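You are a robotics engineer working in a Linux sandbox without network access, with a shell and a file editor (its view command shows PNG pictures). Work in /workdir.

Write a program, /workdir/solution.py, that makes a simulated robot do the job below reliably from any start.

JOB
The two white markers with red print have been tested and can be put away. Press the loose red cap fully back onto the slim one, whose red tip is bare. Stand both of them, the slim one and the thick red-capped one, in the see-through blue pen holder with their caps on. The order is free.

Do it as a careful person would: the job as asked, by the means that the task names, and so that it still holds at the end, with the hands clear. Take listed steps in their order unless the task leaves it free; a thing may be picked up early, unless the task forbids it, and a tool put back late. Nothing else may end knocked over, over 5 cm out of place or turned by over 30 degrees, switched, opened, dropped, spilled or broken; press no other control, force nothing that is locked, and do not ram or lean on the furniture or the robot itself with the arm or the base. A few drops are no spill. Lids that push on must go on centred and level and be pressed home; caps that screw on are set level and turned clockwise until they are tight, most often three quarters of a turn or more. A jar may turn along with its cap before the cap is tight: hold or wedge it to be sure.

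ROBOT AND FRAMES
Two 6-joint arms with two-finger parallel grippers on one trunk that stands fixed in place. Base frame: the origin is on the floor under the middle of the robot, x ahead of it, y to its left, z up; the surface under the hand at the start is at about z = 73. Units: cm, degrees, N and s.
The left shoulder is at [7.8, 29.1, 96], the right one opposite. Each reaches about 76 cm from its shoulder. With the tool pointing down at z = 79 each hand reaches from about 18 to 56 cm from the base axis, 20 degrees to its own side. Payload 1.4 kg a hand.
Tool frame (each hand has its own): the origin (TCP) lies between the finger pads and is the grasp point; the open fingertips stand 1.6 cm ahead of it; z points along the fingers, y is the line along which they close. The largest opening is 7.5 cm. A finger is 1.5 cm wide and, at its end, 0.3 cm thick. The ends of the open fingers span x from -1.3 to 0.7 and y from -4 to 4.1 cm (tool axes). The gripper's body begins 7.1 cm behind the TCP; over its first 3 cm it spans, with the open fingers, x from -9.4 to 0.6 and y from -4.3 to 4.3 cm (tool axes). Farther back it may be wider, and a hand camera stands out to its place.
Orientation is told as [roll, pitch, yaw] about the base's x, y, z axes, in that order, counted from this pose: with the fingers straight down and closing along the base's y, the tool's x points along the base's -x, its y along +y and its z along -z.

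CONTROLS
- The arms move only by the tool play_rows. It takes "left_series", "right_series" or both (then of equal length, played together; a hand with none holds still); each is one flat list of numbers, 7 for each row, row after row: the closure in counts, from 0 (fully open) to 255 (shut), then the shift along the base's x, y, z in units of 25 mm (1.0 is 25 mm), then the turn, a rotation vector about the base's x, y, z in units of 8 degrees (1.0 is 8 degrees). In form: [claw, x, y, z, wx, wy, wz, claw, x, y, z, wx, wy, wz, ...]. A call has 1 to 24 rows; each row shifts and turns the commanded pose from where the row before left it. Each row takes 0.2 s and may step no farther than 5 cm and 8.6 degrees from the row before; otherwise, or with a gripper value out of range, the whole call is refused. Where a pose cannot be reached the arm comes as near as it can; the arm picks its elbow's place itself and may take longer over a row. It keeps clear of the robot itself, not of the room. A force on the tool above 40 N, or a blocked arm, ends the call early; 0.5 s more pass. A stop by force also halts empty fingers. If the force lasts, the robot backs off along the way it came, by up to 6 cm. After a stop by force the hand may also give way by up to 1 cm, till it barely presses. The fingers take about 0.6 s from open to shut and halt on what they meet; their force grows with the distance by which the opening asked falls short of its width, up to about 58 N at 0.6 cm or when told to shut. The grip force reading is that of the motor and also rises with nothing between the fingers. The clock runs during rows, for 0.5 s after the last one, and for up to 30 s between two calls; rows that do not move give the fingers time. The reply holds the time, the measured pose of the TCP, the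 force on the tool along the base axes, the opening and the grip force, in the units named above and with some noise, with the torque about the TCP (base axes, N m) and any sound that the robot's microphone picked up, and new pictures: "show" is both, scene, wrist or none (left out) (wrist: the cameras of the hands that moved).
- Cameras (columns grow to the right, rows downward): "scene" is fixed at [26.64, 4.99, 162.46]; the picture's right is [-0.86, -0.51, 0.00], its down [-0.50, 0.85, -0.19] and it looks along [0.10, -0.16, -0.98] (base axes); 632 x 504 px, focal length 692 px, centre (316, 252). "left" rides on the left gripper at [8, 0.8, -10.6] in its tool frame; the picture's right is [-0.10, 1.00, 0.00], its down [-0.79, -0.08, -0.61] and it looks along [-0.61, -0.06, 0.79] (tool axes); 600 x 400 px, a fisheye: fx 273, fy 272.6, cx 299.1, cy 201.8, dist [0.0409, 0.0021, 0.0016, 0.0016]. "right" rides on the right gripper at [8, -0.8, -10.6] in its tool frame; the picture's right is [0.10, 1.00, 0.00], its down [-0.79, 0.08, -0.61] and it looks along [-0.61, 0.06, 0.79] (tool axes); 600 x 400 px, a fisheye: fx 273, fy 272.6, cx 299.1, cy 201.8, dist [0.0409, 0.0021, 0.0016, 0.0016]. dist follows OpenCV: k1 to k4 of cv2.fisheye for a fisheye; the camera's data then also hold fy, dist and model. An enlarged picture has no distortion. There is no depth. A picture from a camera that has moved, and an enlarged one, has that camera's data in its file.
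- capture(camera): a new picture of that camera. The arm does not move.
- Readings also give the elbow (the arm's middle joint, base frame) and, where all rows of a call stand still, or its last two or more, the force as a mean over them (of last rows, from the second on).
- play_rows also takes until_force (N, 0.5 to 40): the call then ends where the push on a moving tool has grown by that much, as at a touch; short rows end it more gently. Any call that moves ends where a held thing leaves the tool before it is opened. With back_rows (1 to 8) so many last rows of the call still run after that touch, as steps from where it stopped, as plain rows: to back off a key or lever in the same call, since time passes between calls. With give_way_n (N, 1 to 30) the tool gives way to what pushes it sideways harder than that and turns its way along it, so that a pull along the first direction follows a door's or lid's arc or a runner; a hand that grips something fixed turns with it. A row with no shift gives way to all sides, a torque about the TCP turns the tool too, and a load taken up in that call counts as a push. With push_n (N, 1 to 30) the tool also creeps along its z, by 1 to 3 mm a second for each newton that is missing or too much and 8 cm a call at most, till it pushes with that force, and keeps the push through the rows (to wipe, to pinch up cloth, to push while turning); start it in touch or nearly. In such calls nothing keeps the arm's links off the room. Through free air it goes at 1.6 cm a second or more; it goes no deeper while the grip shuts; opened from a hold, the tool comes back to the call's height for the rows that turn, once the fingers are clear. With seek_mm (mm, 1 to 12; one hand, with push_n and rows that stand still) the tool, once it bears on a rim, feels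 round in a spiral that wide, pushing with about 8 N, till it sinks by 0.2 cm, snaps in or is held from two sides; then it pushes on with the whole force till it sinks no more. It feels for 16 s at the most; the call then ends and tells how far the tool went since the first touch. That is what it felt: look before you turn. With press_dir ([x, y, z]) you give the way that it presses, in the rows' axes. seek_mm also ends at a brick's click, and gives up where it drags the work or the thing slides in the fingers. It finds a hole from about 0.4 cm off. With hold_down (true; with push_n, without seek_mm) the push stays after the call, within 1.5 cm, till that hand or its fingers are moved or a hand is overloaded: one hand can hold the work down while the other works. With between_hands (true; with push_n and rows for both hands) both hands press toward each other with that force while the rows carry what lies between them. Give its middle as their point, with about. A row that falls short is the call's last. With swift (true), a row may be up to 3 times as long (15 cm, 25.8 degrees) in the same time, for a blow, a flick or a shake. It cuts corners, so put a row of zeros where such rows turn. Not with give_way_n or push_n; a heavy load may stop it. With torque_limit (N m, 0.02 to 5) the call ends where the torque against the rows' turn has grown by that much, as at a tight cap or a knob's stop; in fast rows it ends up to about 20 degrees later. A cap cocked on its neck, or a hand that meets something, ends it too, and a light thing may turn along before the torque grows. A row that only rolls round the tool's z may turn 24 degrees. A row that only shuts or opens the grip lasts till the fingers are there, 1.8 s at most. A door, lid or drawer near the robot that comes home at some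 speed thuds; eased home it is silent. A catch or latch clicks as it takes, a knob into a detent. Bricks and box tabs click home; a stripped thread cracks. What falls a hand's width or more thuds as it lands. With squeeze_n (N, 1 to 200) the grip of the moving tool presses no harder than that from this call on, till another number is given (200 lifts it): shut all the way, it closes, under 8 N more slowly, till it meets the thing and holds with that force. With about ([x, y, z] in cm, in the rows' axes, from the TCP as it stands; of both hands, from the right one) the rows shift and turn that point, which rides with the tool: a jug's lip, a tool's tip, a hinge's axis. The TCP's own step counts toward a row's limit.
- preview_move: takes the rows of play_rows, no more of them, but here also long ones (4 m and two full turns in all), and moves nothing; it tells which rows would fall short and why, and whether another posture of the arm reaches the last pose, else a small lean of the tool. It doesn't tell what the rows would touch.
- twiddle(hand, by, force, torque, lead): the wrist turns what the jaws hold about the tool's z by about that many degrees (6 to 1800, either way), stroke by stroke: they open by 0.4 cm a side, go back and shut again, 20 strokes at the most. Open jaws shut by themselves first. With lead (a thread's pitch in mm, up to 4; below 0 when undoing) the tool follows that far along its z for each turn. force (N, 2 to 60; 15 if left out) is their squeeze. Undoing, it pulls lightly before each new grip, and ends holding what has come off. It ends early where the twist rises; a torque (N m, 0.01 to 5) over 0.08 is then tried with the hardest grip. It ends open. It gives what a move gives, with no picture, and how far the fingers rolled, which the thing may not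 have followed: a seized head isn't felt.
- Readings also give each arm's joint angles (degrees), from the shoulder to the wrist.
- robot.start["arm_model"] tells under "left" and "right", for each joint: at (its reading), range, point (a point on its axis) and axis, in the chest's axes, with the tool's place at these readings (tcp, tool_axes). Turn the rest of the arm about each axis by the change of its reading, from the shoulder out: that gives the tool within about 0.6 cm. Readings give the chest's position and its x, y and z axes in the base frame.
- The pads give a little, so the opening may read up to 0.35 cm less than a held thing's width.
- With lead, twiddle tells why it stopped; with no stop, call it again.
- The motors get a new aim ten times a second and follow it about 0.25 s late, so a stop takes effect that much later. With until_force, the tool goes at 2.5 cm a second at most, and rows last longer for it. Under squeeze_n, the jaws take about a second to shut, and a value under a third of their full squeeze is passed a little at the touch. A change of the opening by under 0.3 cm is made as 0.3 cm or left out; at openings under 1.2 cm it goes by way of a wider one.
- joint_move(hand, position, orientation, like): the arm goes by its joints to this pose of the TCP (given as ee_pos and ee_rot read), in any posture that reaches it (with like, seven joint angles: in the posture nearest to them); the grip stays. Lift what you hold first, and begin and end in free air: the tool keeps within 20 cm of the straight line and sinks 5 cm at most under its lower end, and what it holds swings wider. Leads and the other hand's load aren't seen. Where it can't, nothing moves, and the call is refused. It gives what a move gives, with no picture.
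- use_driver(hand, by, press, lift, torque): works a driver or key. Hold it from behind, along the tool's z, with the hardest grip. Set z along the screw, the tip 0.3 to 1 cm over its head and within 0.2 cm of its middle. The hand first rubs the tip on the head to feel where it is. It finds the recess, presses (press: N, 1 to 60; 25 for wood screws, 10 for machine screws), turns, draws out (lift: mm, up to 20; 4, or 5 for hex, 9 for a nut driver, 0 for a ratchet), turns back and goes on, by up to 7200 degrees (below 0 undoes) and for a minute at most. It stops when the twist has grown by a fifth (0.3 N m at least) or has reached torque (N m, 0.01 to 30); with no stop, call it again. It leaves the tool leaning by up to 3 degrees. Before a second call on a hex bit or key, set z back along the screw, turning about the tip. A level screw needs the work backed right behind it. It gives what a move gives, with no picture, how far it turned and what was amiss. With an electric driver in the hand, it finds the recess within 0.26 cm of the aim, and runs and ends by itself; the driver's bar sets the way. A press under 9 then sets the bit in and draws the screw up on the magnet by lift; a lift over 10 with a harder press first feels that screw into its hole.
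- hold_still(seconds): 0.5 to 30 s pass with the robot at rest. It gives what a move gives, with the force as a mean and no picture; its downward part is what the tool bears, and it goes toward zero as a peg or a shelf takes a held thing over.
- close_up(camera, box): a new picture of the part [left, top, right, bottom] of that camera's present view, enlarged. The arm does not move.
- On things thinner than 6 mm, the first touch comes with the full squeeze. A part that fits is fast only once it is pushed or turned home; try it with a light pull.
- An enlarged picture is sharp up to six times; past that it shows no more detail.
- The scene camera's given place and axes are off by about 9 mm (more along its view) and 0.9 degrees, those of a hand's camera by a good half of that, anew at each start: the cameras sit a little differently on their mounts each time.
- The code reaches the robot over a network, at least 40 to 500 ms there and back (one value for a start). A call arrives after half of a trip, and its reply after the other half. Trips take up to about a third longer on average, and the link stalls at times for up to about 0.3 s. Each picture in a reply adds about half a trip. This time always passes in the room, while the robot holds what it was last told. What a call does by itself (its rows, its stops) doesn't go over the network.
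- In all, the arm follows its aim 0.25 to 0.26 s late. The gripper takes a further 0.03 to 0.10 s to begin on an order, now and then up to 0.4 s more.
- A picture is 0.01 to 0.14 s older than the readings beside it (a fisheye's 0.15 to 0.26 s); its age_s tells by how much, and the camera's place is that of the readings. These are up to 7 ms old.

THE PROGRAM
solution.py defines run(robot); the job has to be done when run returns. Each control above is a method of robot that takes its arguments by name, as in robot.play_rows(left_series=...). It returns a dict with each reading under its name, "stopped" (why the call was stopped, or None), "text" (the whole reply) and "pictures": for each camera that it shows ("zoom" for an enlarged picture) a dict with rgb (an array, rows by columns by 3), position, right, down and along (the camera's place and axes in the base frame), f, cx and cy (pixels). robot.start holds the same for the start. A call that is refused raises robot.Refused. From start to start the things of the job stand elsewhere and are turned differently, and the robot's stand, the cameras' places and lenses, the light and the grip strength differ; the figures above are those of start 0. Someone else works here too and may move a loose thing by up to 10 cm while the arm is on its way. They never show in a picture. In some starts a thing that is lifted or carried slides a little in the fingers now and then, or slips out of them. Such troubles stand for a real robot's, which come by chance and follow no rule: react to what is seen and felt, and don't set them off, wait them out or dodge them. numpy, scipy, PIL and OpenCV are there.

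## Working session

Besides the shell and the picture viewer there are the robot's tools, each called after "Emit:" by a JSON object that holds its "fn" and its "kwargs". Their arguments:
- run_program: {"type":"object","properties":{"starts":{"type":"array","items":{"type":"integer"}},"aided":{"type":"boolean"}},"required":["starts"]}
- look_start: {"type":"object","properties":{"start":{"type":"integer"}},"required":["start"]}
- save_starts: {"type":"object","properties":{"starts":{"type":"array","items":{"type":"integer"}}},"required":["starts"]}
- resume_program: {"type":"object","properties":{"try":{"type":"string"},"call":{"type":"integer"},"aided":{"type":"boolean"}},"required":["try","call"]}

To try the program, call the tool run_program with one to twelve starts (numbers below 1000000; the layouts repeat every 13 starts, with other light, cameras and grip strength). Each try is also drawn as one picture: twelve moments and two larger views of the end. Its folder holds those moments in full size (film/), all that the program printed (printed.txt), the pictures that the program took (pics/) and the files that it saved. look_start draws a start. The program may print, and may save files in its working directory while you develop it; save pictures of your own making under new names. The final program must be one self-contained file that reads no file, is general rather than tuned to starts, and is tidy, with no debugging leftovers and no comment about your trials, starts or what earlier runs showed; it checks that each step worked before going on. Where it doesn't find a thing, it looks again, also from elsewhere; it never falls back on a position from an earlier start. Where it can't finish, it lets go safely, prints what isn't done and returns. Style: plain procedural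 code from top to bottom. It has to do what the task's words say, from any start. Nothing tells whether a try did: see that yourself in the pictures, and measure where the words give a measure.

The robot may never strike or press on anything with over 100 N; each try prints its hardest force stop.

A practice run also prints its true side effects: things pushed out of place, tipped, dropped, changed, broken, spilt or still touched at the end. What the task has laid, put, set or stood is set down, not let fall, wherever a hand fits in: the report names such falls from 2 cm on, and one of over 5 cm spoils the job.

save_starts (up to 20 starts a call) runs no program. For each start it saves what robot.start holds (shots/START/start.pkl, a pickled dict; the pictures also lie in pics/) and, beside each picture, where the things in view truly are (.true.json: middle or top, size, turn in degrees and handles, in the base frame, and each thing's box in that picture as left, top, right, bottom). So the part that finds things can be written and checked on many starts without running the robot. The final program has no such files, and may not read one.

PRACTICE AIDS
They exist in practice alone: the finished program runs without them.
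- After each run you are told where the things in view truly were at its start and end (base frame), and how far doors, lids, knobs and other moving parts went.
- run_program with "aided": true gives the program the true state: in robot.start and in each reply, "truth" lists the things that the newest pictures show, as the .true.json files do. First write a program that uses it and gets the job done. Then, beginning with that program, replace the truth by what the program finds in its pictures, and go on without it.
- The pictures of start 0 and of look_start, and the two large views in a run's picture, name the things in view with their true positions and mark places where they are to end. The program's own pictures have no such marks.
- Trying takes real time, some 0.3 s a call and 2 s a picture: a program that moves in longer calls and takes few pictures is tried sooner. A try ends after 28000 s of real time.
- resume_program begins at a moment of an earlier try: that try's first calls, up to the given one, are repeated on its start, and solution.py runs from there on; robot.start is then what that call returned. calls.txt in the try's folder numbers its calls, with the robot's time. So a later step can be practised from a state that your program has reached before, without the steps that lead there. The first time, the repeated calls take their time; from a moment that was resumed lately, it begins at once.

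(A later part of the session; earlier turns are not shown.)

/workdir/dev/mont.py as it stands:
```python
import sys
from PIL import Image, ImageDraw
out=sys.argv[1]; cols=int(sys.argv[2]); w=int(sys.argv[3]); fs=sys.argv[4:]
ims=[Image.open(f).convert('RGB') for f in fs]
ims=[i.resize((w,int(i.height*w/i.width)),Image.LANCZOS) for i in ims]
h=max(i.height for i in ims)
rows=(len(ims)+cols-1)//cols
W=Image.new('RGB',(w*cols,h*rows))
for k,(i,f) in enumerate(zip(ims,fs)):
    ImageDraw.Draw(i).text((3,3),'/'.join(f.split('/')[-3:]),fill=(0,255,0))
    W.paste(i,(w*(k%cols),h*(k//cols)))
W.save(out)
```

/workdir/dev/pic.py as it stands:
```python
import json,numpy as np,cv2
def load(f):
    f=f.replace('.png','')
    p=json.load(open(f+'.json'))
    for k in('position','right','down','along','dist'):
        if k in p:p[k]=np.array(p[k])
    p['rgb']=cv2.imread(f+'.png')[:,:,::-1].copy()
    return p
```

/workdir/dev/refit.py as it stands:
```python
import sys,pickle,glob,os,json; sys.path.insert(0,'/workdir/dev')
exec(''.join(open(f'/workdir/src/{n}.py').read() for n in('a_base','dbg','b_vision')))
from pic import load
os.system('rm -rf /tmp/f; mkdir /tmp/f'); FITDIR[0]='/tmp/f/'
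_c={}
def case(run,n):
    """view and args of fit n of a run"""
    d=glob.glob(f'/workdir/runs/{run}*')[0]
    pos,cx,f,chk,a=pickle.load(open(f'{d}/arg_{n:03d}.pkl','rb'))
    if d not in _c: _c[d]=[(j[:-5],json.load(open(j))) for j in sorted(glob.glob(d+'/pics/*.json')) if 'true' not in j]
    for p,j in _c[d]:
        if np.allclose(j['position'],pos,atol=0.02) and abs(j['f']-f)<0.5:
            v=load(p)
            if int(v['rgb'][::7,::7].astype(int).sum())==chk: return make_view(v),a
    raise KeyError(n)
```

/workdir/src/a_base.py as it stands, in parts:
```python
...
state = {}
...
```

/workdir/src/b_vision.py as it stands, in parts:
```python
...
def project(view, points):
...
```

Emit:
{"fn": "resume_program", "kwargs": {"try": "011_start100", "call": 43, "aided": true}}

```text
start 100: the program ran to its end; ended at 83 s after 43 calls; force stops 0; side effects: marker red/cap is still touched; picture: runs/012_start100/film.png
truly, at the start (base frame, cm): red ink permanent marker middle [44.8, 5.4, 73.8], turned 179.0 degrees; pen holder top [56.0, -3.9, 73.4], turned 9.0 degrees; red ink slim permanent marker middle [45.0, -11.6, 73.6], turned 180.0 degrees; slim permanent marker cap middle [34.9, -3.0, 75.1], turned 180.0 degrees; refillable permanent marker cap middle [46.8, 16.4, 73.8], turned 117.0 degrees; permanent marker cap middle [44.7, 0.3, 73.8], turned 179.0 degrees; black ink refillable permanent marker middle [51.4, 18.7, 73.8], turned 117.0 degrees; rubber stamp middle [49.0, 32.0, 76.9], turned -160.0 degrees; fineliner middle [54.8, -9.9, 73.5], turned -142.0 degrees; pen holder middle [56.0, -3.9, 78.4], turned 9.0 degrees; fineliner cap middle [58.1, -14.0, 73.6], turned -141.0 degrees; curled top note middle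 [63.7, -22.2, 75.9], its own corners [[68.0, -21.7, 79.0], [59.7, -23.8, 79.0], [59.8, -24.6, 73.6], [68.2, -22.5, 73.6]], 36% lying open; click pen middle [63.0, -21.2, 74.0], turned 104.0 degrees; sticky note pad middle [63.2, -20.2, 73.3], turned -166.0 degrees; slim permanent marker cap middle [65.9, 4.3, 73.7], turned 28.0 degrees; slim whiteboard marker cap middle [69.3, 8.5, 73.7], turned 20.0 degrees
truly, at the end (base frame, cm): red ink permanent marker middle [54.4, -6.2, 94.1], turned -127.0 degrees; pen holder top [56.0, -3.9, 73.4], turned 9.0 degrees; red ink slim permanent marker middle [45.0, -11.6, 73.6], turned 180.0 degrees; permanent marker cap middle [53.9, -6.3, 99.2], turned -127.0 degrees; pen holder middle [56.0, -3.9, 78.4], turned 9.0 degrees; slim permanent marker cap middle [34.9, -3.0, 75.1], turned 180.0 degrees; fineliner middle [54.8, -9.9, 73.5], turned -142.0 degrees; fineliner cap middle [58.1, -14.0, 73.6], turned -141.0 degrees; slim permanent marker cap middle [65.9, 4.3, 73.7], turned 28.0 degrees; black ink slim permanent marker middle [68.3, -0.2, 73.7], turned 28.0 degrees; curled top note middle [63.7, -22.2, 75.9], its own corners [[68.0, -21.7, 79.0], [59.7, -23.8, 79.0], [59.8, -24.6, 73.6], [68.2, -22.5, 73.6]], 36% lying open; click pen middle [63.0, -21.2, 74.0], turned 104.0 degrees; sticky note pad middle [63.2, -20.2, 73.3], turned -166.0 degrees; black ink slim whiteboard marker middle [71.0, 3.7, 73.7], turned 20.0 degrees; slim whiteboard marker cap middle [69.3, 8.5, 73.7], turned 20.0 degrees; refillable permanent marker cap middle [46.8, 16.4, 73.8], turned 117.0 degrees
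57 -1.38] F [5.1, -2.7, -1.2]
[-0.4, 0, 0] p [54.64 -4.33 98.77] lag [-0.22  0.38 -0.19] q [ 27.22  31.51  99.02 -29.77  58.85  -5.15] e [-0.54 -0.3   1.02 -0.63 -1.59 -1.33] F [7.0, -3.2, -1.4]
[-0.4, 0, 0] p [54.21 -4.36 98.81] lag [-0.19  0.41 -0.23] q [ 27.51  30.75 100.14 -30.17  59.14  -5.14] e [-0.6  -0.23  1.01 -0.69 -1.66 -1.29] F [5.3, -1.7, -1.3]
[-0.4, 0, 0] p [53.83 -4.29 98.84] lag [-0.21  0.34 -0.26] q [ 27.66  30.01 101.25 -30.56  59.28  -5.12] e [-0.51 -0.17  0.99 -0.75 -1.57 -1.26] F [5.6, -1.4, -1.0]
[0, 0.4, 0] p [53.77 -4.06 98.72] lag [-0.15  0.51 -0.14] q [ 27.46  29.78 101.81 -30.76  59.19  -5.15] e [-0.78 -0.29  0.97 -0.67 -1.94 -1.33] F [4.2, -2.5, -0.2]
[0, 0.4, 0] p [53.62 -3.78 98.86] lag [-0.    0.63 -0.28] q [ 27.23  29.15 102.54 -30.96  58.95  -5.14] e [-1.   -0.01  0.76 -0.6  -2.15 -1.44] F [8.3, -5.0, -2.1]
[0, 0.4, 0] p [53.68 -3.34 98.8 ] lag [-0.06  0.59 -0.22] q [ 26.68  28.92 102.94 -30.95  58.42  -5.24] e [-0.93 -0.11  0.88 -0.73 -2.07 -1.45] F [5.8, -2.9, -1.9]
[0, 0.4, 0] p [53.75 -3.   98.82] lag [-0.13  0.65 -0.24] q [ 26.27  28.7  103.22 -30.98  58.11  -5.27] e [-0.99 -0.23  1.1  -0.81 -2.23 -1.53] F [3.6, -2.5, -1.3]
[0, 0.4, 0] p [53.61 -2.61 98.86] lag [ 0.01  0.66 -0.28] q [ 25.89  28.1  104.15 -31.38  57.73  -5.32] e [-1.08  0.04  0.67 -0.52 -2.31 -1.59] F [6.7, -2.2, -0.1]
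[0, -0.4, 0] p [53.51 -2.8  98.86] lag [ 0.11  0.45 -0.28] q [ 26.11  28.15 104.08 -31.36  57.75  -5.3 ] e [-0.82  0.32  0.25 -0.44 -1.86 -1.5 ] F [-1.4, 1.8, -0.1]
[0, -0.4, 0] p [53.48 -2.84 98.87] lag [ 0.14  0.09 -0.29] q [ 26.21  28.09 104.15 -31.39  57.94  -5.29] e [-0.45  0.71 -0.33 -0.29 -1.6  -1.4 ] F [-1.6, 1.9, -1.3]
[0, -0.4, 0] p [53.38 -3.31 99.11] lag [ 0.24  0.16 -0.53] q [ 26.79  28.14 103.79 -31.48  58.41  -5.25] e [-0.57  1.01 -0.49 -0.09 -1.61 -1.33] F [-2.7, 2.3, -1.5]
[0, -0.4, 0] p [53.51 -3.66 99.61] lag [ 0.11  0.11 -1.03] q [ 27.15  28.18 102.99 -31.36  58.85  -5.26] e [-0.47  1.31 -0.22 -0.08 -1.59 -1.22] F [-4.7, 2.8, -0.8]
[0, -0.4, 0] p [53.44 -4.15 99.81] lag [ 0.18  0.2  -1.23] q [ 27.73  28.35 102.46 -31.28  59.32  -5.25] e [-0.59  1.49 -0.23 -0.02 -1.61 -1.13] F [-5.1, 3.2, -0.1]
[0, -0.4, 0] p [53.43 -4.5  99.7 ] lag [ 0.19  0.15 -1.12] q [ 28.17  28.73 102.17 -31.43  59.86  -5.2 ] e [-0.58  1.47 -0.48  0.27 -1.7  -1.08] F [-5.2, 3.7, -1.0]
[0, -0.4, 0] p [53.57 -4.94 99.87] lag [ 0.05  0.19 -1.29] q [ 28.56  29.25 101.16 -31.21  60.14  -5.25] e [-0.51  1.31 -0.04  0.2  -1.54 -0.93] F [-4.1, 3.2, -0.2]
```

```bash
cd /workdir && cut -c1-260 runs/012_start100/printed.txt | head -52; cd runs/011_start100; python3 ../../dev/mont.py ../../dev/a.png 4 500 fit_0{17,21,23,25,27,35,37,39,93,94,95,98}*
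```

```text
time: 48.3
left_ee_pos: [54.51, -4.17, 100.9]
left_ee_rot: [2.2, -82.1, -60.4]
left_ft_force: [0.2, -0.4, 1.3]
left_mean force: [0.62, 0.2, 1.69]
left_torque: [0.03, 0.07, 0.05]
left_finger_gap: 1.72
left_grip_force: 57.9
left_joint angles: [27.3, 29.1, 0.0, 98.8, -28.7, 59.4, -5.0]
left_elbow: [19.2, 23.2, 119.1]
right_ee_pos: [41.54, -11.31, 98.39]
right_ee_rot: [4.4, -41.8, 23.6]
right_ft_force: [-2.6, -1.1, -1.4]
right_mean force: [-2.88, -1.8, -1.14]
right_torque: [-0.07, 0.06, 0.01]
right_finger_gap: 7.49
right_grip_force: 0.1
right_joint angles: [26.5, 0.8, 0.0, 110.3, 27.0, 87.5, 2.1]
right_elbow: [8.1, -28.9, 122.41]
chest position: [-0.0, 0.0, 96.0]
chest axes: [[1.0, 0.0, 0.0], [0.0, 1.0, 0.0], [0.0, 0.0, 1.0]]
start p [ 54.51  -4.17 100.9 ] lag [-0.09  0.22 -1.52] q [ 27.28  29.09  98.89 -28.81  59.43  -4.99] e [-0.59  1.33  0.36 -0.04 -2.18 -1.49] F [0.2, -0.4, 1.3]
[0, 0, 0.4] p [ 54.52  -4.16 100.91] lag [-0.1   0.21 -1.13] q [ 27.26  29.09  98.87 -28.78  59.41  -5.  ] e [-0.58  0.96 -0.03  0.72 -2.16 -1.48] F [-1.0, 0.9, 0.9]
[0, 0, 0.4] p [ 54.43  -4.11 100.68] lag [-0.01  0.16 -0.5 ] q [ 27.26  29.04  98.87 -28.03  59.45  -5.01] e [-0.58  0.64 -0.45  0.77 -2.19 -1.47] F [-2.4, 1.3, -1.1]
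[0, 0, 0.4] p [ 54.47  -4.13 100.76] lag [-0.05  0.18 -0.18] q [ 27.24  29.07  98.3  -27.14  59.33  -5.02] e [-0.55  0.25 -0.33  0.67 -2.08 -1.46] F [-4.1, 2.6, -2.6]
[0, 0, 0.4] p [ 54.53  -4.16 100.96] lag [-0.11  0.21  0.02] q [ 27.24  29.03  97.77 -26.45  59.34  -5.03] e [-0.56 -0.04 -0.26  0.78 -2.09 -1.45] F [-1.0, 0.1, -1.6]
[0, 0, 0.4] p [ 54.59  -4.21 101.13] lag [-0.17  0.26  0.25] q [ 27.26  29.03  97.05 -25.39  59.38  -5.03] e [-0.58 -0.38 -0.    0.52 -2.13 -1.45] F [-1.8, 0.3, -3.0]
[0, 0, 0.4] p [ 54.55  -4.22 101.56] lag [-0.13  0.27  0.22] q [ 27.3   28.62  96.63 -24.57  59.41  -5.02] e [-0.62 -0.29 -0.07  0.5  -2.16 -1.46] F [0.1, 0.4, -5.4]
[0, 0, 0.4] p [ 54.56  -4.22 101.95] lag [-0.14  0.27  0.23] q [ 27.29  28.33  96.23 -23.99  59.4   -5.01] e [-0.61 -0.31 -0.16  0.73 -2.14 -1.48] F [-0.3, -0.1, -3.1]
[0, 0, -0.4] p [ 54.56  -4.23 101.93] lag [-0.14  0.28 -0.15] q [ 27.27  28.38  96.19 -23.99  59.28  -5.03] e [-0.59 -0.05  0.37 -0.07 -2.03 -1.45] F [-1.9, 1.4, -1.7]
[0, 0, -0.4] p [ 54.61  -4.24 102.15] lag [-0.19  0.29 -0.77] q [ 27.28  28.28  96.32 -24.6   59.36  -5.01] e [-0.59  0.37  0.73 -0.27 -2.11 -1.47] F [4.1, -1.2, 1.3]
[0, 0, -0.4] p [ 54.55  -4.2  101.89] lag [-0.13  0.25 -0.91] q [ 27.27  28.34  96.86 -25.2   59.36  -5.03] e [-0.58  0.64  0.66 -0.47 -2.1  -1.46] F [3.5, -2.1, 0.3]
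[0, 0, -0.4] p [ 54.55  -4.23 101.8 ] lag [-0.13  0.28 -1.22] q [ 27.3   28.45  97.23 -26.03  59.37  -5.03] e [-0.62  0.88  0.74 -0.44 -2.12 -1.45] F [-1.0, 0.6, 0.8]
[0, 0, -0.4] p [ 54.45  -4.16 101.6 ] lag [-0.03  0.21 -1.42] q [ 27.27  28.38  98.04 -27.    59.34  -5.04] e [-0.59  1.31  0.37 -0.26 -2.09 -1.44] F [0.0, -0.5, 1.3]
[0, 0, -0.4] p [ 54.5   -4.21 101.34] lag [-0.08  0.26 -1.56] q [ 27.3   28.74  98.23 -27.68  59.37  -5.06] e [-0.62  1.31  0.6  -0.38 -2.11 -1.42] F [0.2, 0.4, 2.0]
[0, 0, -0.4] p [ 54.46  -4.19 101.05] lag [-0.04  0.24 -1.67] q [ 27.3   28.91  98.79 -28.52  59.36  -5.02] e [-0.62  1.51  0.46 -0.32 -2.1  -1.46] F [0.8, -0.2, 2.3]
[0, 0, -0.4] p [ 54.45  -4.18 100.56] lag [-0.03  0.23 -1.58] q [ 27.3   29.31  99.28 -29.3   59.37  -5.07] e [-0.62  1.5   0.37 -0.33 -2.11 -1.41] F [0.6, -1.4, 2.4]
[0, 0, -0.4] p [ 54.53  -4.26 100.22] lag [-0.11  0.31 -1.64] q [ 27.34  29.85  99.4  -30.07  59.4   -5.04] e [-0.66  1.35  0.64 -0.33 -2.14 -1.44] F [0.6, 0.5, 2.0]
[0.4, 0, 0] p [54.61 -4.21 99.58] lag [ 0.21  0.26 -1.  ] q [ 27.21  30.53  99.38 -30.13  59.19  -5.03] e [-0.75  1.36 -0.47  0.18 -2.16 -1.5 ] F [-5.0, 2.6, -0.3]
[0.4, 0, 0] p [54.95 -4.28 99.82] lag [ 0.27  0.33 -1.24] q [ 27.06  31.01  98.32 -29.88  58.93  -5.11] e [-0.83  1.58 -0.55  0.4  -2.12 -1.47] F [-7.3, 3.1, -0.5]
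[0.4, 0, 0] p [55.31 -4.45 99.88] lag [ 0.31  0.5  -1.3 ] q [ 27.01  31.79  97.14 -29.69  58.77  -5.11] e [-0.99  1.5  -0.52  0.7  -2.17 -1.53] F [-4.9, 2.3, -0.7]
[0.4, 0, 0] p [55.78 -4.4  99.87] lag [ 0.24  0.45 -1.29] q [ 26.72  32.56  95.92 -29.22  58.59  -5.14] e [-0.92  1.44 -0.48  0.72 -2.2  -1.54] F [-4.3, 2.0, 0.8]
[0.4, 0, 0] p [56.12 -4.46 99.95] lag [ 0.3   0.51 -1.37] q [ 26.56  33.18  94.8  -28.82  58.32  -5.14] e [-0.97  1.52 -0.54  0.82 -2.14 -1.59] F [-6.1, 2.0, -0.4]
[0.4, 0, 0] p [56.53 -4.47 99.91] lag [ 0.29  0.52 -1.33] q [ 26.35  33.96  93.52 -28.18  58.12  -5.2 ] e [-0.97  1.47 -0.47  0.69 -2.15 -1.57] F [-7.8, 3.9, -0.2]
[-0.4, 0, 0] p [56.48 -4.47 99.87] lag [-0.06  0.52 -1.29] q [ 26.38  33.9   93.71 -28.31  58.15  -5.17] e [-0.79  0.81  0.55  0.31 -1.97 -1.56] F [2.2, -2.7, 0.2]
[-0.4, 0, 0] p [56.11 -4.45 99.18] lag [-0.09  0.5  -0.6 ] q [ 26.54  33.83  94.81 -28.52  58.23  -5.14] e [-0.74  0.16  0.64  0.02 -1.84 -1.54] F [3.2, -1.8, -0.3]
[-0.4, 0, 0] p [55.8  -4.39 98.75] lag [-0.18  0.44 -0.17] q [ 26.63  33.61  95.62 -28.42  58.25  -5.18] e [-0.61 -0.32  0.99 -0.57 -1.65 -1.45] F [3.9, -1.4, -1.7]
[-0.4, 0, 0] p [55.4  -4.28 98.75] lag [-0.18  0.33 -0.17] q [ 26.75  32.78  96.99 -28.99  58.48  -5.13] e [-0.52 -0.19  0.78 -0.49 -1.66 -1.45] F [8.2, -2.6, -1.6]
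[-0.4, 0, 0] p [55.04 -4.32 98.8 ] lag [-0.22  0.37 -0.22] q [ 26.98  32.16  97.87 -29.26  58.6   -5.15] e [-0.52 -0.27  1.04 -0.69 -1.57 -1.38] F [5.1, -2.7, -1.2]
[-0.4, 0, 0] p [54.64 -4.33 98.77] lag [-0.22  0.38 -0.19] q [ 27.22  31.51  99.02 -29.77  58.85  -5.15] e [-0.54 -0.3   1.02 -0.63 -1.59 -1.33] F [7.0, -3.2, -1.4]
[-0.4, 0, 0] p [54.21 -4.36 98.81] lag [-0.19  0.41 -0.23] q [ 27.51  30.75 100.14 -30.17  59.14  -5.14] e [-0.6  -0.23  1.01 -0.69 -1.66 -1.29] F [5.3, -1.7, -1.3]
[-0.4, 0, 0] p [53.83 -4.29 98.84] lag [-0.21  0.34 -0.26] q [ 27.66  30.01 101.25 -30.56  59.28  -5.12] e [-0.51 -0.17  0.99 -0.75 -1.57 -1.26] F [5.6, -1.4, -1.0]
```

View /workdir/dev/a.png

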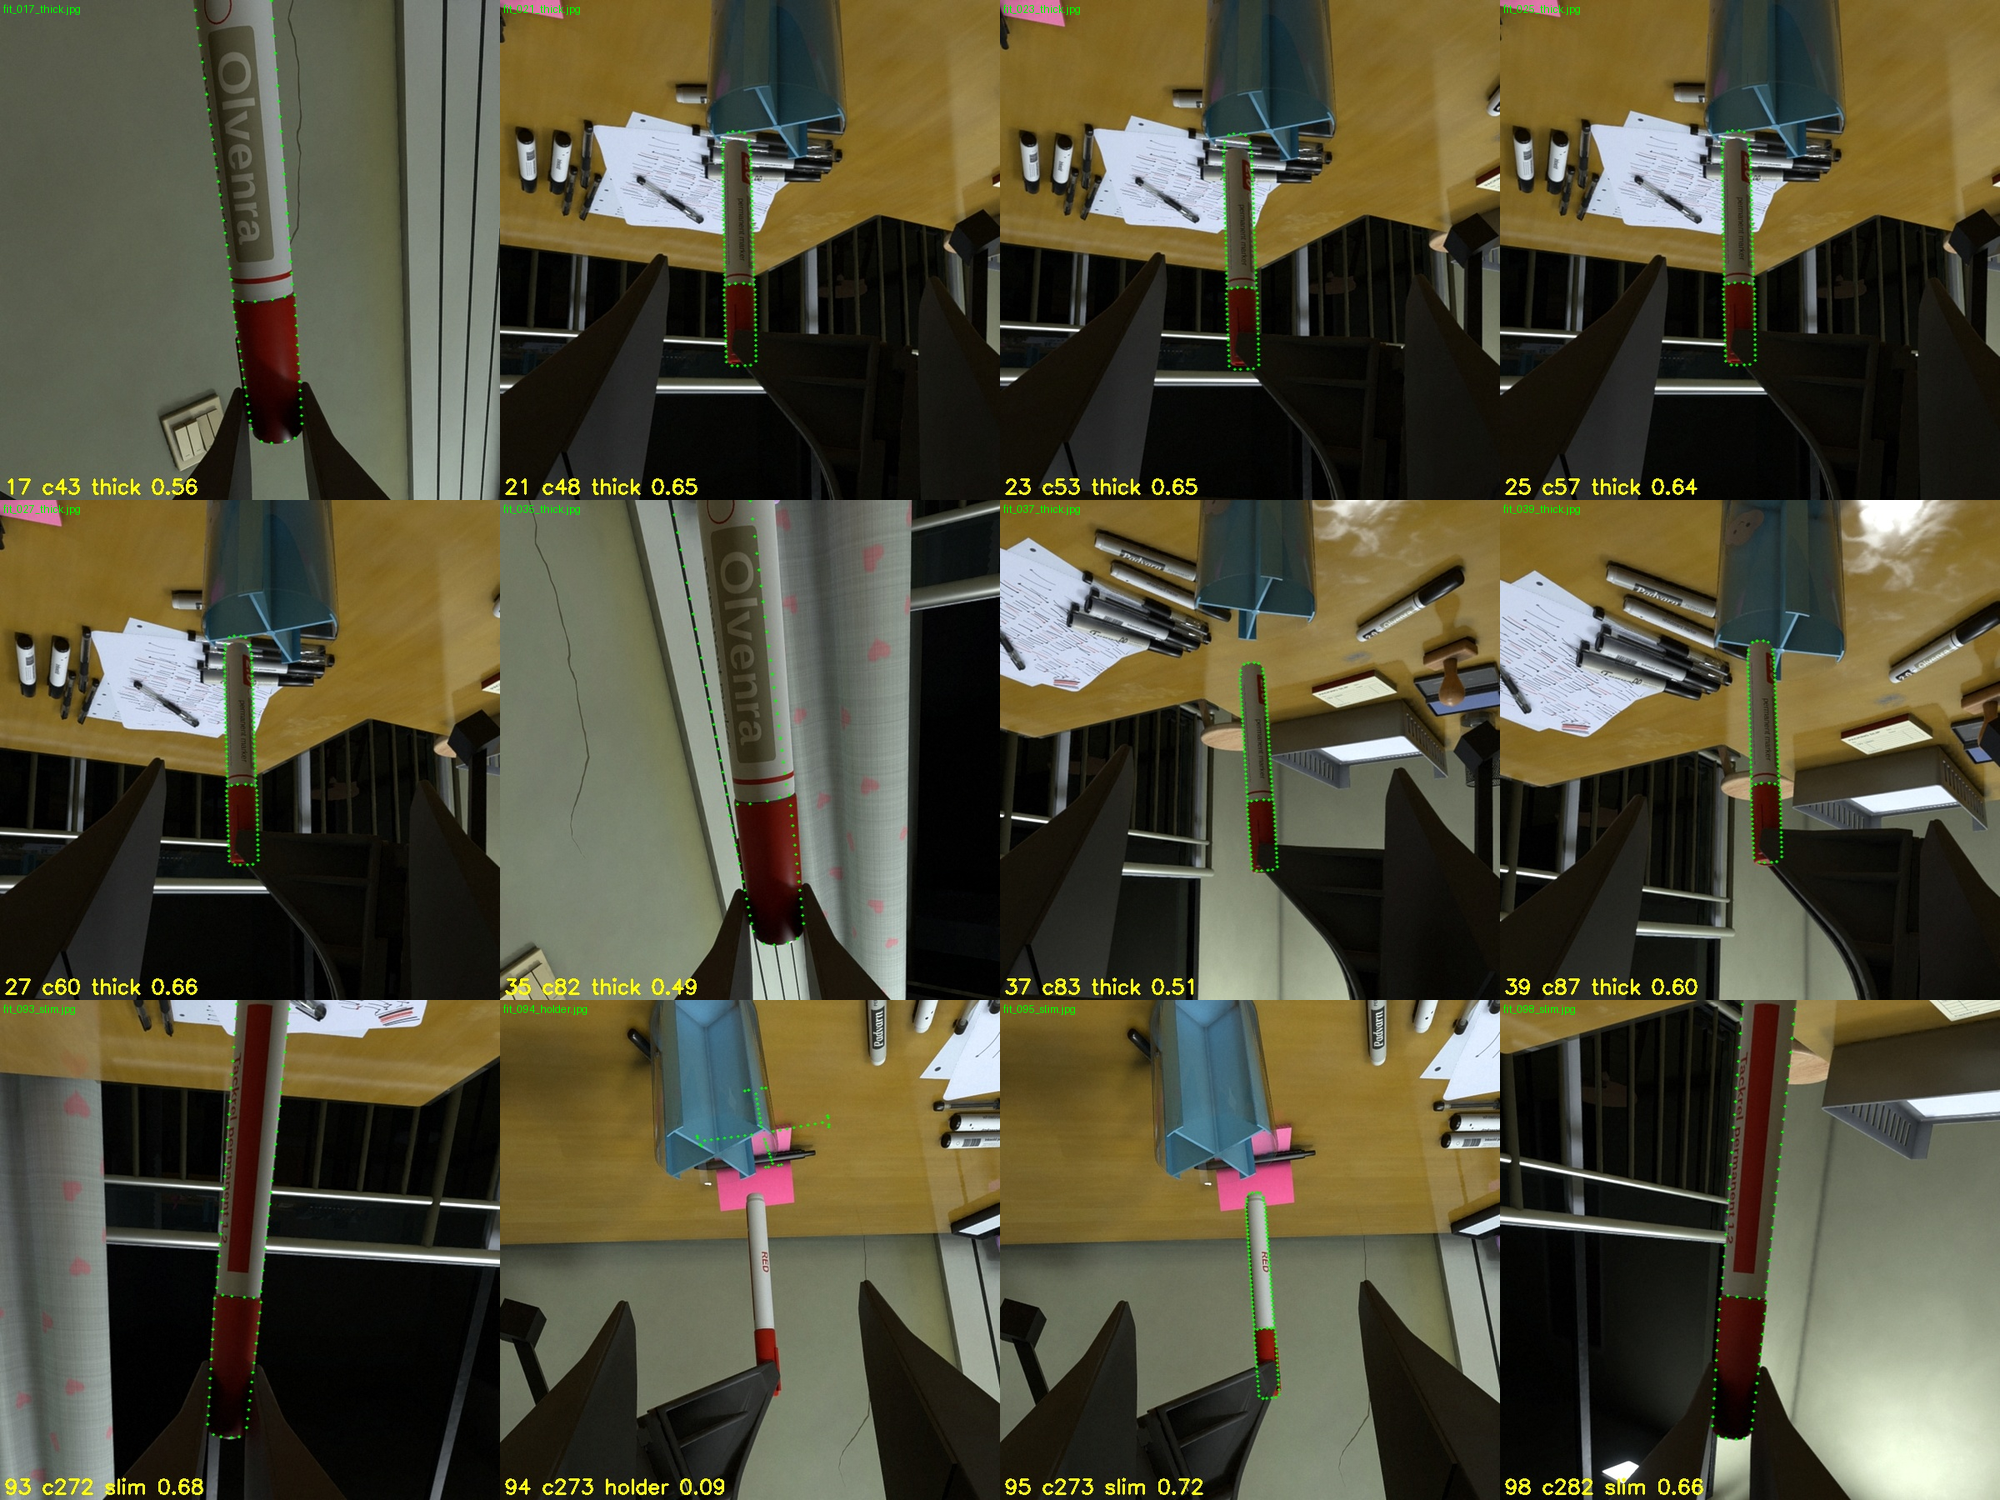

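```bash
cd /workdir && cat > dev/t7.py <<'EOF'
exec(open('/workdir/dev/refit.py').read())
state['reply']={'time':0}
ims=[]
for run,n in [('011_start100',94),('011_start100',99),('011_start100',20),('011_start100',38),('010',65),('010',12)]:
    v,A=case(run,n); print(A)
    c=project(v,A[0]).astype(int); x0,y0=np.clip(c-[150,190],0,v['rgb'].shape[0]-300)
    crop=lambda im: cv2.resize(im[y0:y0+300,x0:x0+300],(330,330),interpolation=cv2.INTER_CUBIC)
    g=lambda m: cv2.cvtColor(np.clip(m,0,255).astype(np.uint8),cv2.COLOR_GRAY2BGR)
    ims.append(np.vstack([crop(np.clip(v['rgb'][:,:,::-1]*130./v['level'],0,255).astype(np.uint8)),crop(g(v['blue'][...,0]*255)),crop(g((v['blue'][...,1]-2.7)*90))]))
cv2.imwrite('dev/a.png',np.hstack(ims))
EOF
python3 dev/t7.py; cat dev/guard.py; sed -n 1,200p dev/e5.py | grep -n -A12 preview | head -60
```

```text
(array([55.68, -3.03, 83.9 ]), 6, 3)
(array([55.68, -3.03, 83.9 ]), 6, 3)
(array([57.36, -3.74, 83.64]), 6, 3)
(array([55.84, -5.43, 83.82]), 6, 3)
(array([51.56, -5.15, 83.9 ]), 6, 3)
(array([51.46, -5.12, 83.9 ]), 6, 3)
import sys,pickle; sys.path.insert(0,'.')
from solution import *
st=pickle.load(open('shots/2/start.pkl','rb'))
class R: start=st
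begin(R)
def segs(hand,pose):
    q=joints_for(hand,pose); P,pts,ax=chain(hand,q)
    p,Rm=pose
    cam=p+Rm@CAMERA; wr=p+Rm@state['arm'][hand]['wrist']; gb=p+Rm@[-4.4,0,-8]
    return dict(upper=(pts[1],pts[2]),fore=(pts[2],pts[3]),l45=(pts[3],wr),grip=(wr,gb),cam=(cam,cam+1e-3)),q
def sd(a,b):
    t=np.linspace(0,1,60)[:,None]
    return segment_distance(a[0]+t*(a[1]-a[0]),*b).min()
spot=np.array([33,-3,75.]); cap=make_thing('cap',spot+UP*SHOULDER,UP)
for lean,az,up in [(15,-20,1.2),(15,0,2.4),(15,20,3.5),(15,40,4.5),(15,60,5.5),(15,-40,-3),(15,-80,-3),(25,40,-3),(25,60,-3),(25,0,-3),(25,-80,-3)]:
    pr=stand_pose(spot,7.6,lean,125.)
    g=raised(holding_pose(cap,2.7,heading(az+180.),15),up)
    (A,qa),(B,qb)=segs('left',g),segs('right',pr)
    d=sorted((round(sd(A[a],B[b]),1),a,b) for a in A for b in B)
    print(lean,az,up,qa,qb,[(float(x),a,b) for x,a,b in d[:6]])
print(segs('right',stand_pose(spot,7.6,15,125.)))
print(segs('right',stand_pose(spot,7.6,25,125.)))
print(state['arm']['left'])
17:        return state["robot"].preview_move(**{hand + "_series": [float(v) for v in rows]})
18-    except state["robot"].Refused as e:
19-        return {"text": "REFUSED " + str(e)}
20-
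21-import re
22-def prev2(pl, pr):
23-    out = {}
24-    for hand, poses in (("left", pl), ("right", pr)):
25-        rows, (p0, R0) = [], state["aim"][hand]
26-        for p, R in poses:
27-            rows += [state["claw"][hand], *((p - p0) / 2.5), *(turn_vector(R @ R0.T) / 8)]
28-            p0, R0 = p, R
29-        out[hand + "_series"] = [float(v) for v in rows]
--
31:        return state["robot"].preview_move(**out)["text"]
32-    except state["robot"].Refused as e:
33-        return "REFUSED " + str(e)
34-def brief(t):
35-    if "every row" in t: return "ok"
36-    m = re.findall(r"(left|right) hand would fall short: row ([\d, ]+) \(row \d+: (.{0,30})", t)
37-    return ";".join(h[0] + r.split(",")[0] + "-" + r.split(", ")[-1] + ("A" if "other" in w else "J" if "joint" in w else "B") for h, r, w in m) or t[:80]
38-def run(robot):
39-    begin(robot)
40-    for h in HANDS: park(h)
41-    grip("left", 1.27); grip("right", 1.14)
42-    cap = make_thing("cap", [0, 0, 0], UP)
43-    spot = np.array([33, -3, DESK])
```

View /workdir/dev/a.png

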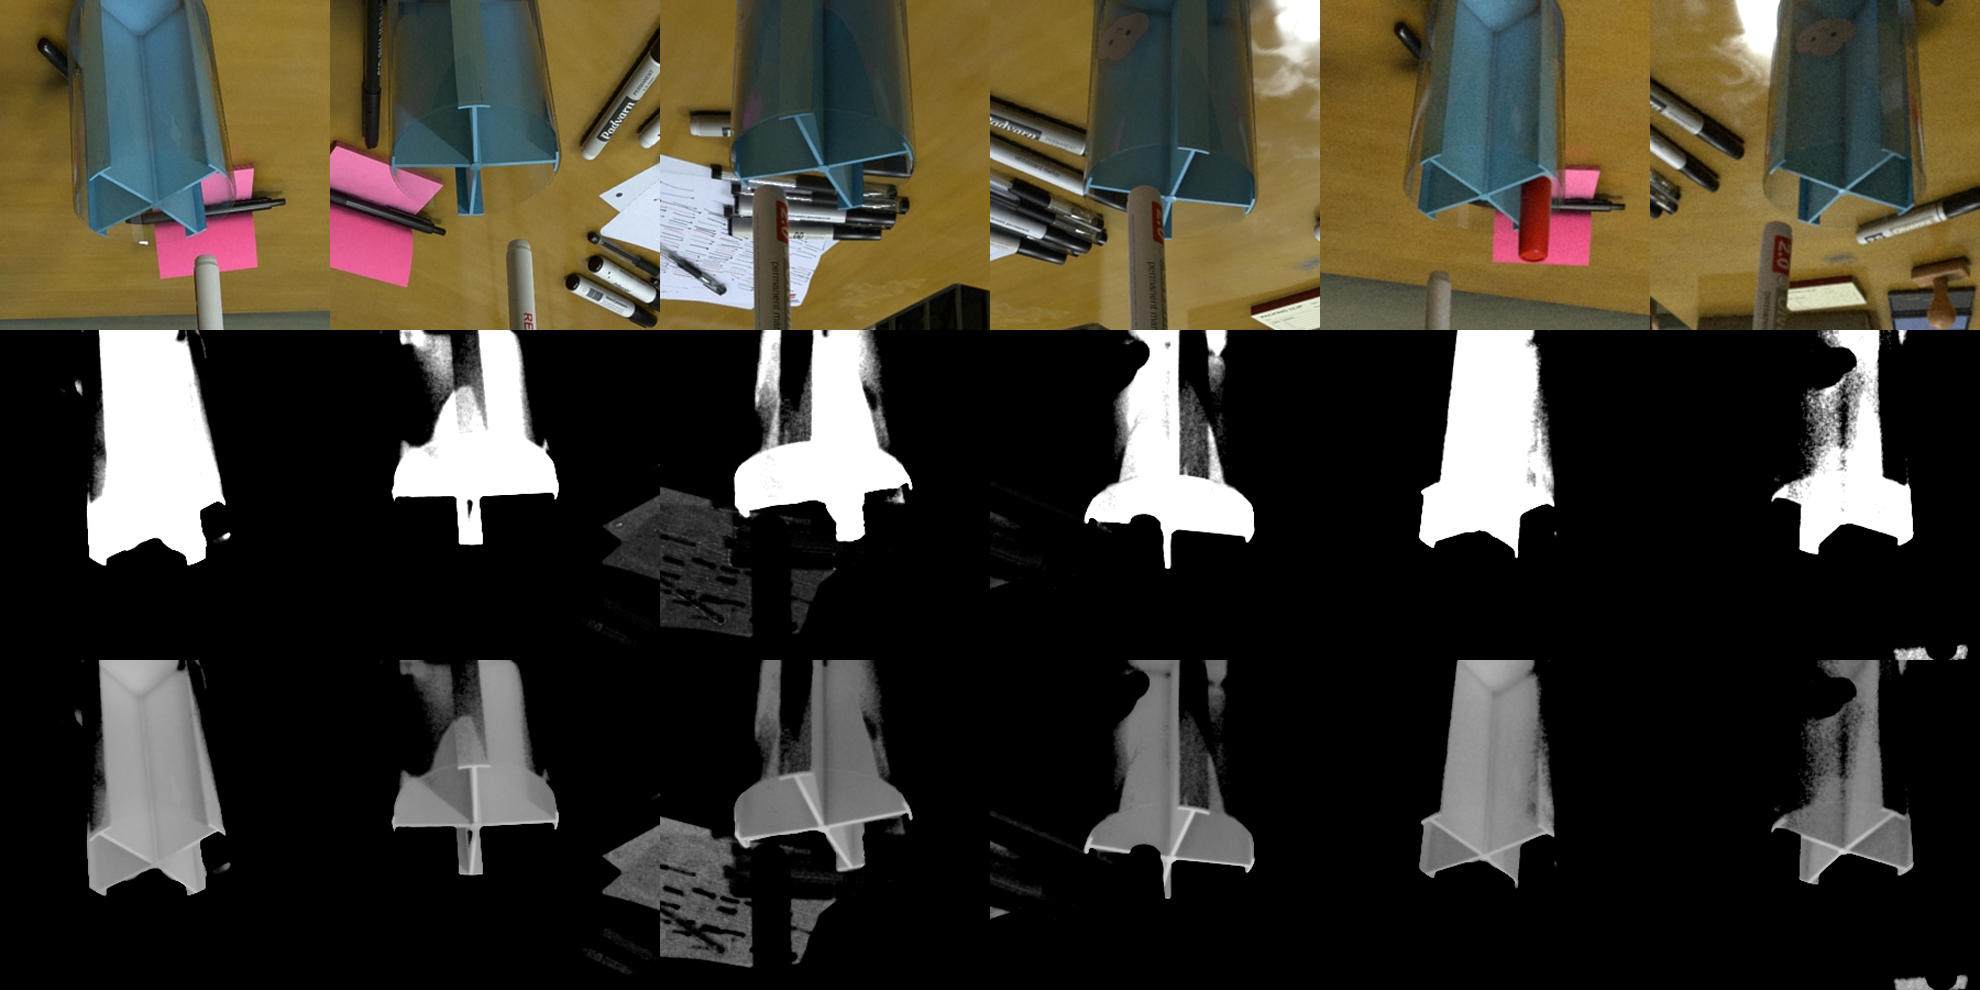

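```bash
cd /workdir && ls . src dev && wc -l src/*.py && cat build.sh && cat src/a_base.py src/dbg.py
```

```text
.:
__pycache__
build.sh
dev
pics
runs
shots
solution.py
src
start0

dev:
a.png
b.png
camerr.py
cappose.py
cappose2.py
clear.py
e1.py
e2.py
e3.py
e4.py
e5.py
e6.py
edges.py
fing.py
fiterr.py
guard.py
lib0.py
m0.png
m1.png
m2.png
maps.py
mont.py
pic.py
plan.py
prof.py
rect.py
refit.py
res.py
sub.py
sum.py
t1.py
t2.py
t3.py
t4.py
t5.py
t6.py
t7.py
x1.py

src:
a_base.py
b_vision.py
c_motion.py
d_look.py
dbg.py
e_plan.py
f_job.py
g_run.py
  120 src/a_base.py
  337 src/b_vision.py
  297 src/c_motion.py
  131 src/d_look.py
   63 src/dbg.py
  148 src/e_plan.py
  377 src/f_job.py
   60 src/g_run.py
 1533 total
#!/bin/bash
cd /workdir; cat src/a_base.py src/dbg.py src/b_vision.py src/c_motion.py src/d_look.py src/e_plan.py src/f_job.py ${1:-src/g_run.py} > solution.py; python3 -m py_compile solution.py && wc -l solution.py
"""Cap the slim red marker, then stand it and the thick red marker in the blue pen holder."""
import cv2
import numpy as np
from scipy.spatial.transform import Rotation

UP = np.array([0.0, 0.0, 1.0])
DOWN = np.diag([-1.0, 1.0, -1.0])
HANDS = ("left", "right")
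JOINTS = [0, 1, 3, 4, 5, 6]
STIFFNESS = np.array([80.0, 80.0, 80.0, 10.0, 10.0, 10.0])  # N m / rad
DESK = 73.0
PLATE_EDGE, PLATE_TOP = 18.5, 85.0  # the plate that the arms stand on, with room to spare
RIGHT_LIMIT = -41.5  # the hands stay left of this, off the wall
HOLDER_RADIUS, RIM, HOLDER_FLOOR = 4.45, DESK + 10.9, DESK + 0.4
SPOKES, SPOKE_LENGTH = np.array([0.0, 90.0, 174.3, 264.7]), 4.2  # the top edges of the holder's dividers
SHOULDER, CAP_LENGTH, NIB = 9.3, 4.3, 12.7  # slim marker, cm from its butt
TIP = (8.7, NIB)  # the part of it that stands out of the fingers

# Round things as pieces (from, to, radius at from, radius at to, colour), butt or mouth first.
RED, PALE, EITHER = 0, 1, 2
SLIM_BODY = [(0.0, 0.45, 0.57, 0.57, PALE), (0.45, 8.7, 0.65, 0.65, EITHER), (8.7, SHOULDER, 0.65, 0.65, PALE)]
SHAPES = {
    "bare": SLIM_BODY + [(SHOULDER, 10.4, 0.48, 0.48, PALE), (10.4, 11.3, 0.48, 0.31, PALE),
                         (11.3, 11.83, 0.31, 0.3, PALE), (11.83, NIB, 0.14, 0.1, RED)],
    "slim": SLIM_BODY + [(SHOULDER, SHOULDER + CAP_LENGTH, 0.69, 0.635, RED)],
    "thick": [(0.0, 0.6, 0.77, 0.77, PALE), (0.6, 3.0, 0.84, 0.84, EITHER), (3.0, 9.4, 0.84, 0.84, PALE),
              (9.4, 13.85, 0.89, 0.825, RED)],
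    "cap": [(0.0, CAP_LENGTH, 0.69, 0.635, RED)],
}
LENGTH = {name: pieces[-1][1] for name, pieces in SHAPES.items()}
RADIUS = {"bare": 0.65, "slim": 0.65, "thick": 0.85, "cap": 0.66}

# How well an outline has to fit a picture, from 0 to 1.
SURE, SEEN, HELD, HOLDER_SEEN = 0.7, 0.45, 0.3, 0.38

ROUNDS, TRIES = 1, 4  # through the whole job, and for each step in a round

state = {}


# ---------------------------------------------------------------- geometry

def unit(v):
    v = np.asarray(v, float)
    return v / (np.linalg.norm(v, axis=-1, keepdims=True) + 1e-12)


def turn(axis, degrees):
    return Rotation.from_rotvec(unit(axis) * np.radians(degrees)).as_matrix()


def turn_vector(R):
    return np.degrees(Rotation.from_matrix(R).as_rotvec())


def heading(degrees):
    a = np.radians(degrees)
    return np.stack([np.cos(a), np.sin(a), np.zeros_like(a)], -1)


def azimuth(v):
    return float(np.degrees(np.arctan2(v[1], v[0])))


def angle(a, b):
    return float(np.degrees(np.arccos(np.clip(unit(a) @ unit(b), -1, 1))))


def across(v, axis):
    """The part of v that is square to the unit vector axis."""
    return v - axis * np.sum(v * axis, -1, keepdims=True)


def frame(axis, normal):
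    """Columns: the axis, the normal made square to it, and the third direction."""
    normal = unit(across(np.asarray(normal, float), axis))
    return np.c_[axis, normal, np.cross(axis, normal)]


def aligning(a, b):
    """The least rotation that takes direction a to direction b."""
    return turn(np.cross(a, b) + 1e-12, angle(a, b))


def ramp(v, low, high):
    return np.clip((v - low) / (high - low), 0, 1)


def segment_distance(points, a, b):
    t = np.clip((points - a) @ (b - a) / ((b - a) @ (b - a) + 1e-9), 0, 1)
    return np.linalg.norm(points - a - t[..., None] * (b - a), axis=-1)


def make_thing(name, foot, axis, score=1.0):
    return {"name": name, "foot": np.array(foot, float), "axis": unit(axis), "score": score}


def along(thing, s):
    return thing["foot"] + thing["axis"] * s


def middle(thing):
    return along(thing, LENGTH[thing["name"]] / 2)


def ends(thing):
    return [thing["foot"], along(thing, LENGTH[thing["name"]])]


def stands(thing):
    return abs(thing["axis"][2]) > 0.7


def to_base(thing, pose):
    return dict(thing, foot=pose[0] + pose[1] @ thing["foot"], axis=pose[1] @ thing["axis"])


def to_tool(thing, pose):
    return dict(thing, foot=pose[1].T @ (thing["foot"] - pose[0]), axis=pose[1].T @ thing["axis"])


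np.set_printoptions(precision=2, suppress=True, linewidth=200)
import re
VERBOSE = [0]
FITDIR = [""]
def debug(*a):
    print(f"[{state['reply']['time']:.0f}|{state.get('calls', 0)}]", *[np.round(x, 2) if isinstance(x, (float, np.floating)) else re.sub(r"(\d\.\d\d)\d+", r"\1", re.sub(r"np.float64|array|'|\n *", "", str(x))) for x in a])
def debug_count(reply=None):
    state["calls"] = state.get("calls", 0) + 1
    if reply is not None:
        state["truth"] = reply.get("truth", [])
def debug_reply(hand, r):
    debug_count()
    if r["stopped"]:
        debug("STOP", r["stopped"])
    if state["calls"] == 1:
        debug("KEYS", list(r))
    extra = [l for l in r["text"].split("\n") if not l.startswith(("time", "left_", "right_", "chest", "left joints", "right joints"))]
    if extra:
        debug("TEXT", extra)
    if VERBOSE[0]:
        p, R = hand_pose(hand); pc, Rc = state["aim"][hand]
        debug("   ", hand, p, "lag", p - pc, turn_vector(R @ Rc.T), "F", np.array(r[hand + "_ft_force"]), "gap", r[hand + "_finger_gap"])
def debug_verbose(v):
    VERBOSE[0] = v
def show(t):
    return t and f"{t['name']} mid {middle(t)} axis {t['axis']} score {t['score']:.2f}"
def debug_fit(view, things, tag):
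    im = np.ascontiguousarray(view["rgb"][:, :, ::-1]).copy()
    im = np.clip(im.astype(float) * min(2.0, 130 / view["level"]), 0, 255).astype(np.uint8)
    for t in things:
        if "top" in t:
            pts = t["top"] + cross_marks()[0] @ (Rotation.from_rotvec(np.radians([*t["tilt"], 0])).as_matrix() @ turn(UP, t["spin"])).T
        else:
            pr = outline(t["name"], 0.3)
            c = t["foot"] + pr[:, :1] * t["axis"]; d = unit(c - view["position"]); n = unit(np.cross(t["axis"], d)); f = np.cross(t["axis"], n)
            away = np.where((pr[:, 5] > 0) | (pr[:, 3] * (d @ t["axis"]) > 0), 1, -1)
            pts = c + pr[:, 1:2] * (pr[:, 2:3] * n + (np.abs(pr[:, 3]) * away)[:, None] * f)
        for u, v in project(view, pts):
            if abs(u) < 5000 and abs(v) < 5000:
                cv2.circle(im, (int(u * 16), int(v * 16)), 18, (0, 255, 0), -1, cv2.LINE_AA, 4)
    n = FITDIR[1] = FITDIR[1] + 1
    cv2.putText(im, f"{n} c{state.get('calls', 0)} " + tag + " " + " ".join(f"{t['score']:.2f}" for t in things), (5, im.shape[0] - 8), 0, 0.8, (0, 255, 255), 2)
    cv2.imwrite(f"{FITDIR[0]}fit_{n:03d}_{tag}.jpg", im)
FITDIR.append(0)
def debug_truth(*names):
    short = {"red ink permanent marker": "thick", "red ink slim permanent marker": "slim", "slim permanent marker cap": "cap", "pen holder": "holder"}
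    out = [f"{short[t['name']]} {t['centre']} y{t['yaw']:.0f} t{t['tilt']}" for t in state.get("truth", []) if t["name"] in short and any(n in t["name"] for n in names) and "centre" in t and (t["centre"][0] < 58.5 or "cap" not in t["name"])]
    if out:
        debug("TRUTH", "; ".join(out))
def debug_save(tag, **more):
    import pickle
    keep = {k: v for k, v in state.items() if k not in ("robot", "view", "reply", "truth")}
    pickle.dump(dict(keep, **more), open(f"state_{state.get('calls', 0):03d}_{tag}.pkl", "wb"))

EDGES = [None]
def debug_edges(*a):
    EDGES[0] = a

def debug_args(view, *a):
    import pickle
    if not FITDIR[0]:
        pickle.dump((np.array(view["position"]), float(view["cx"]), float(view["f"]), int(view["rgb"][::7, ::7].astype(int).sum()), a), open(f"arg_{FITDIR[1] + 1:03d}.pkl", "wb"))
```

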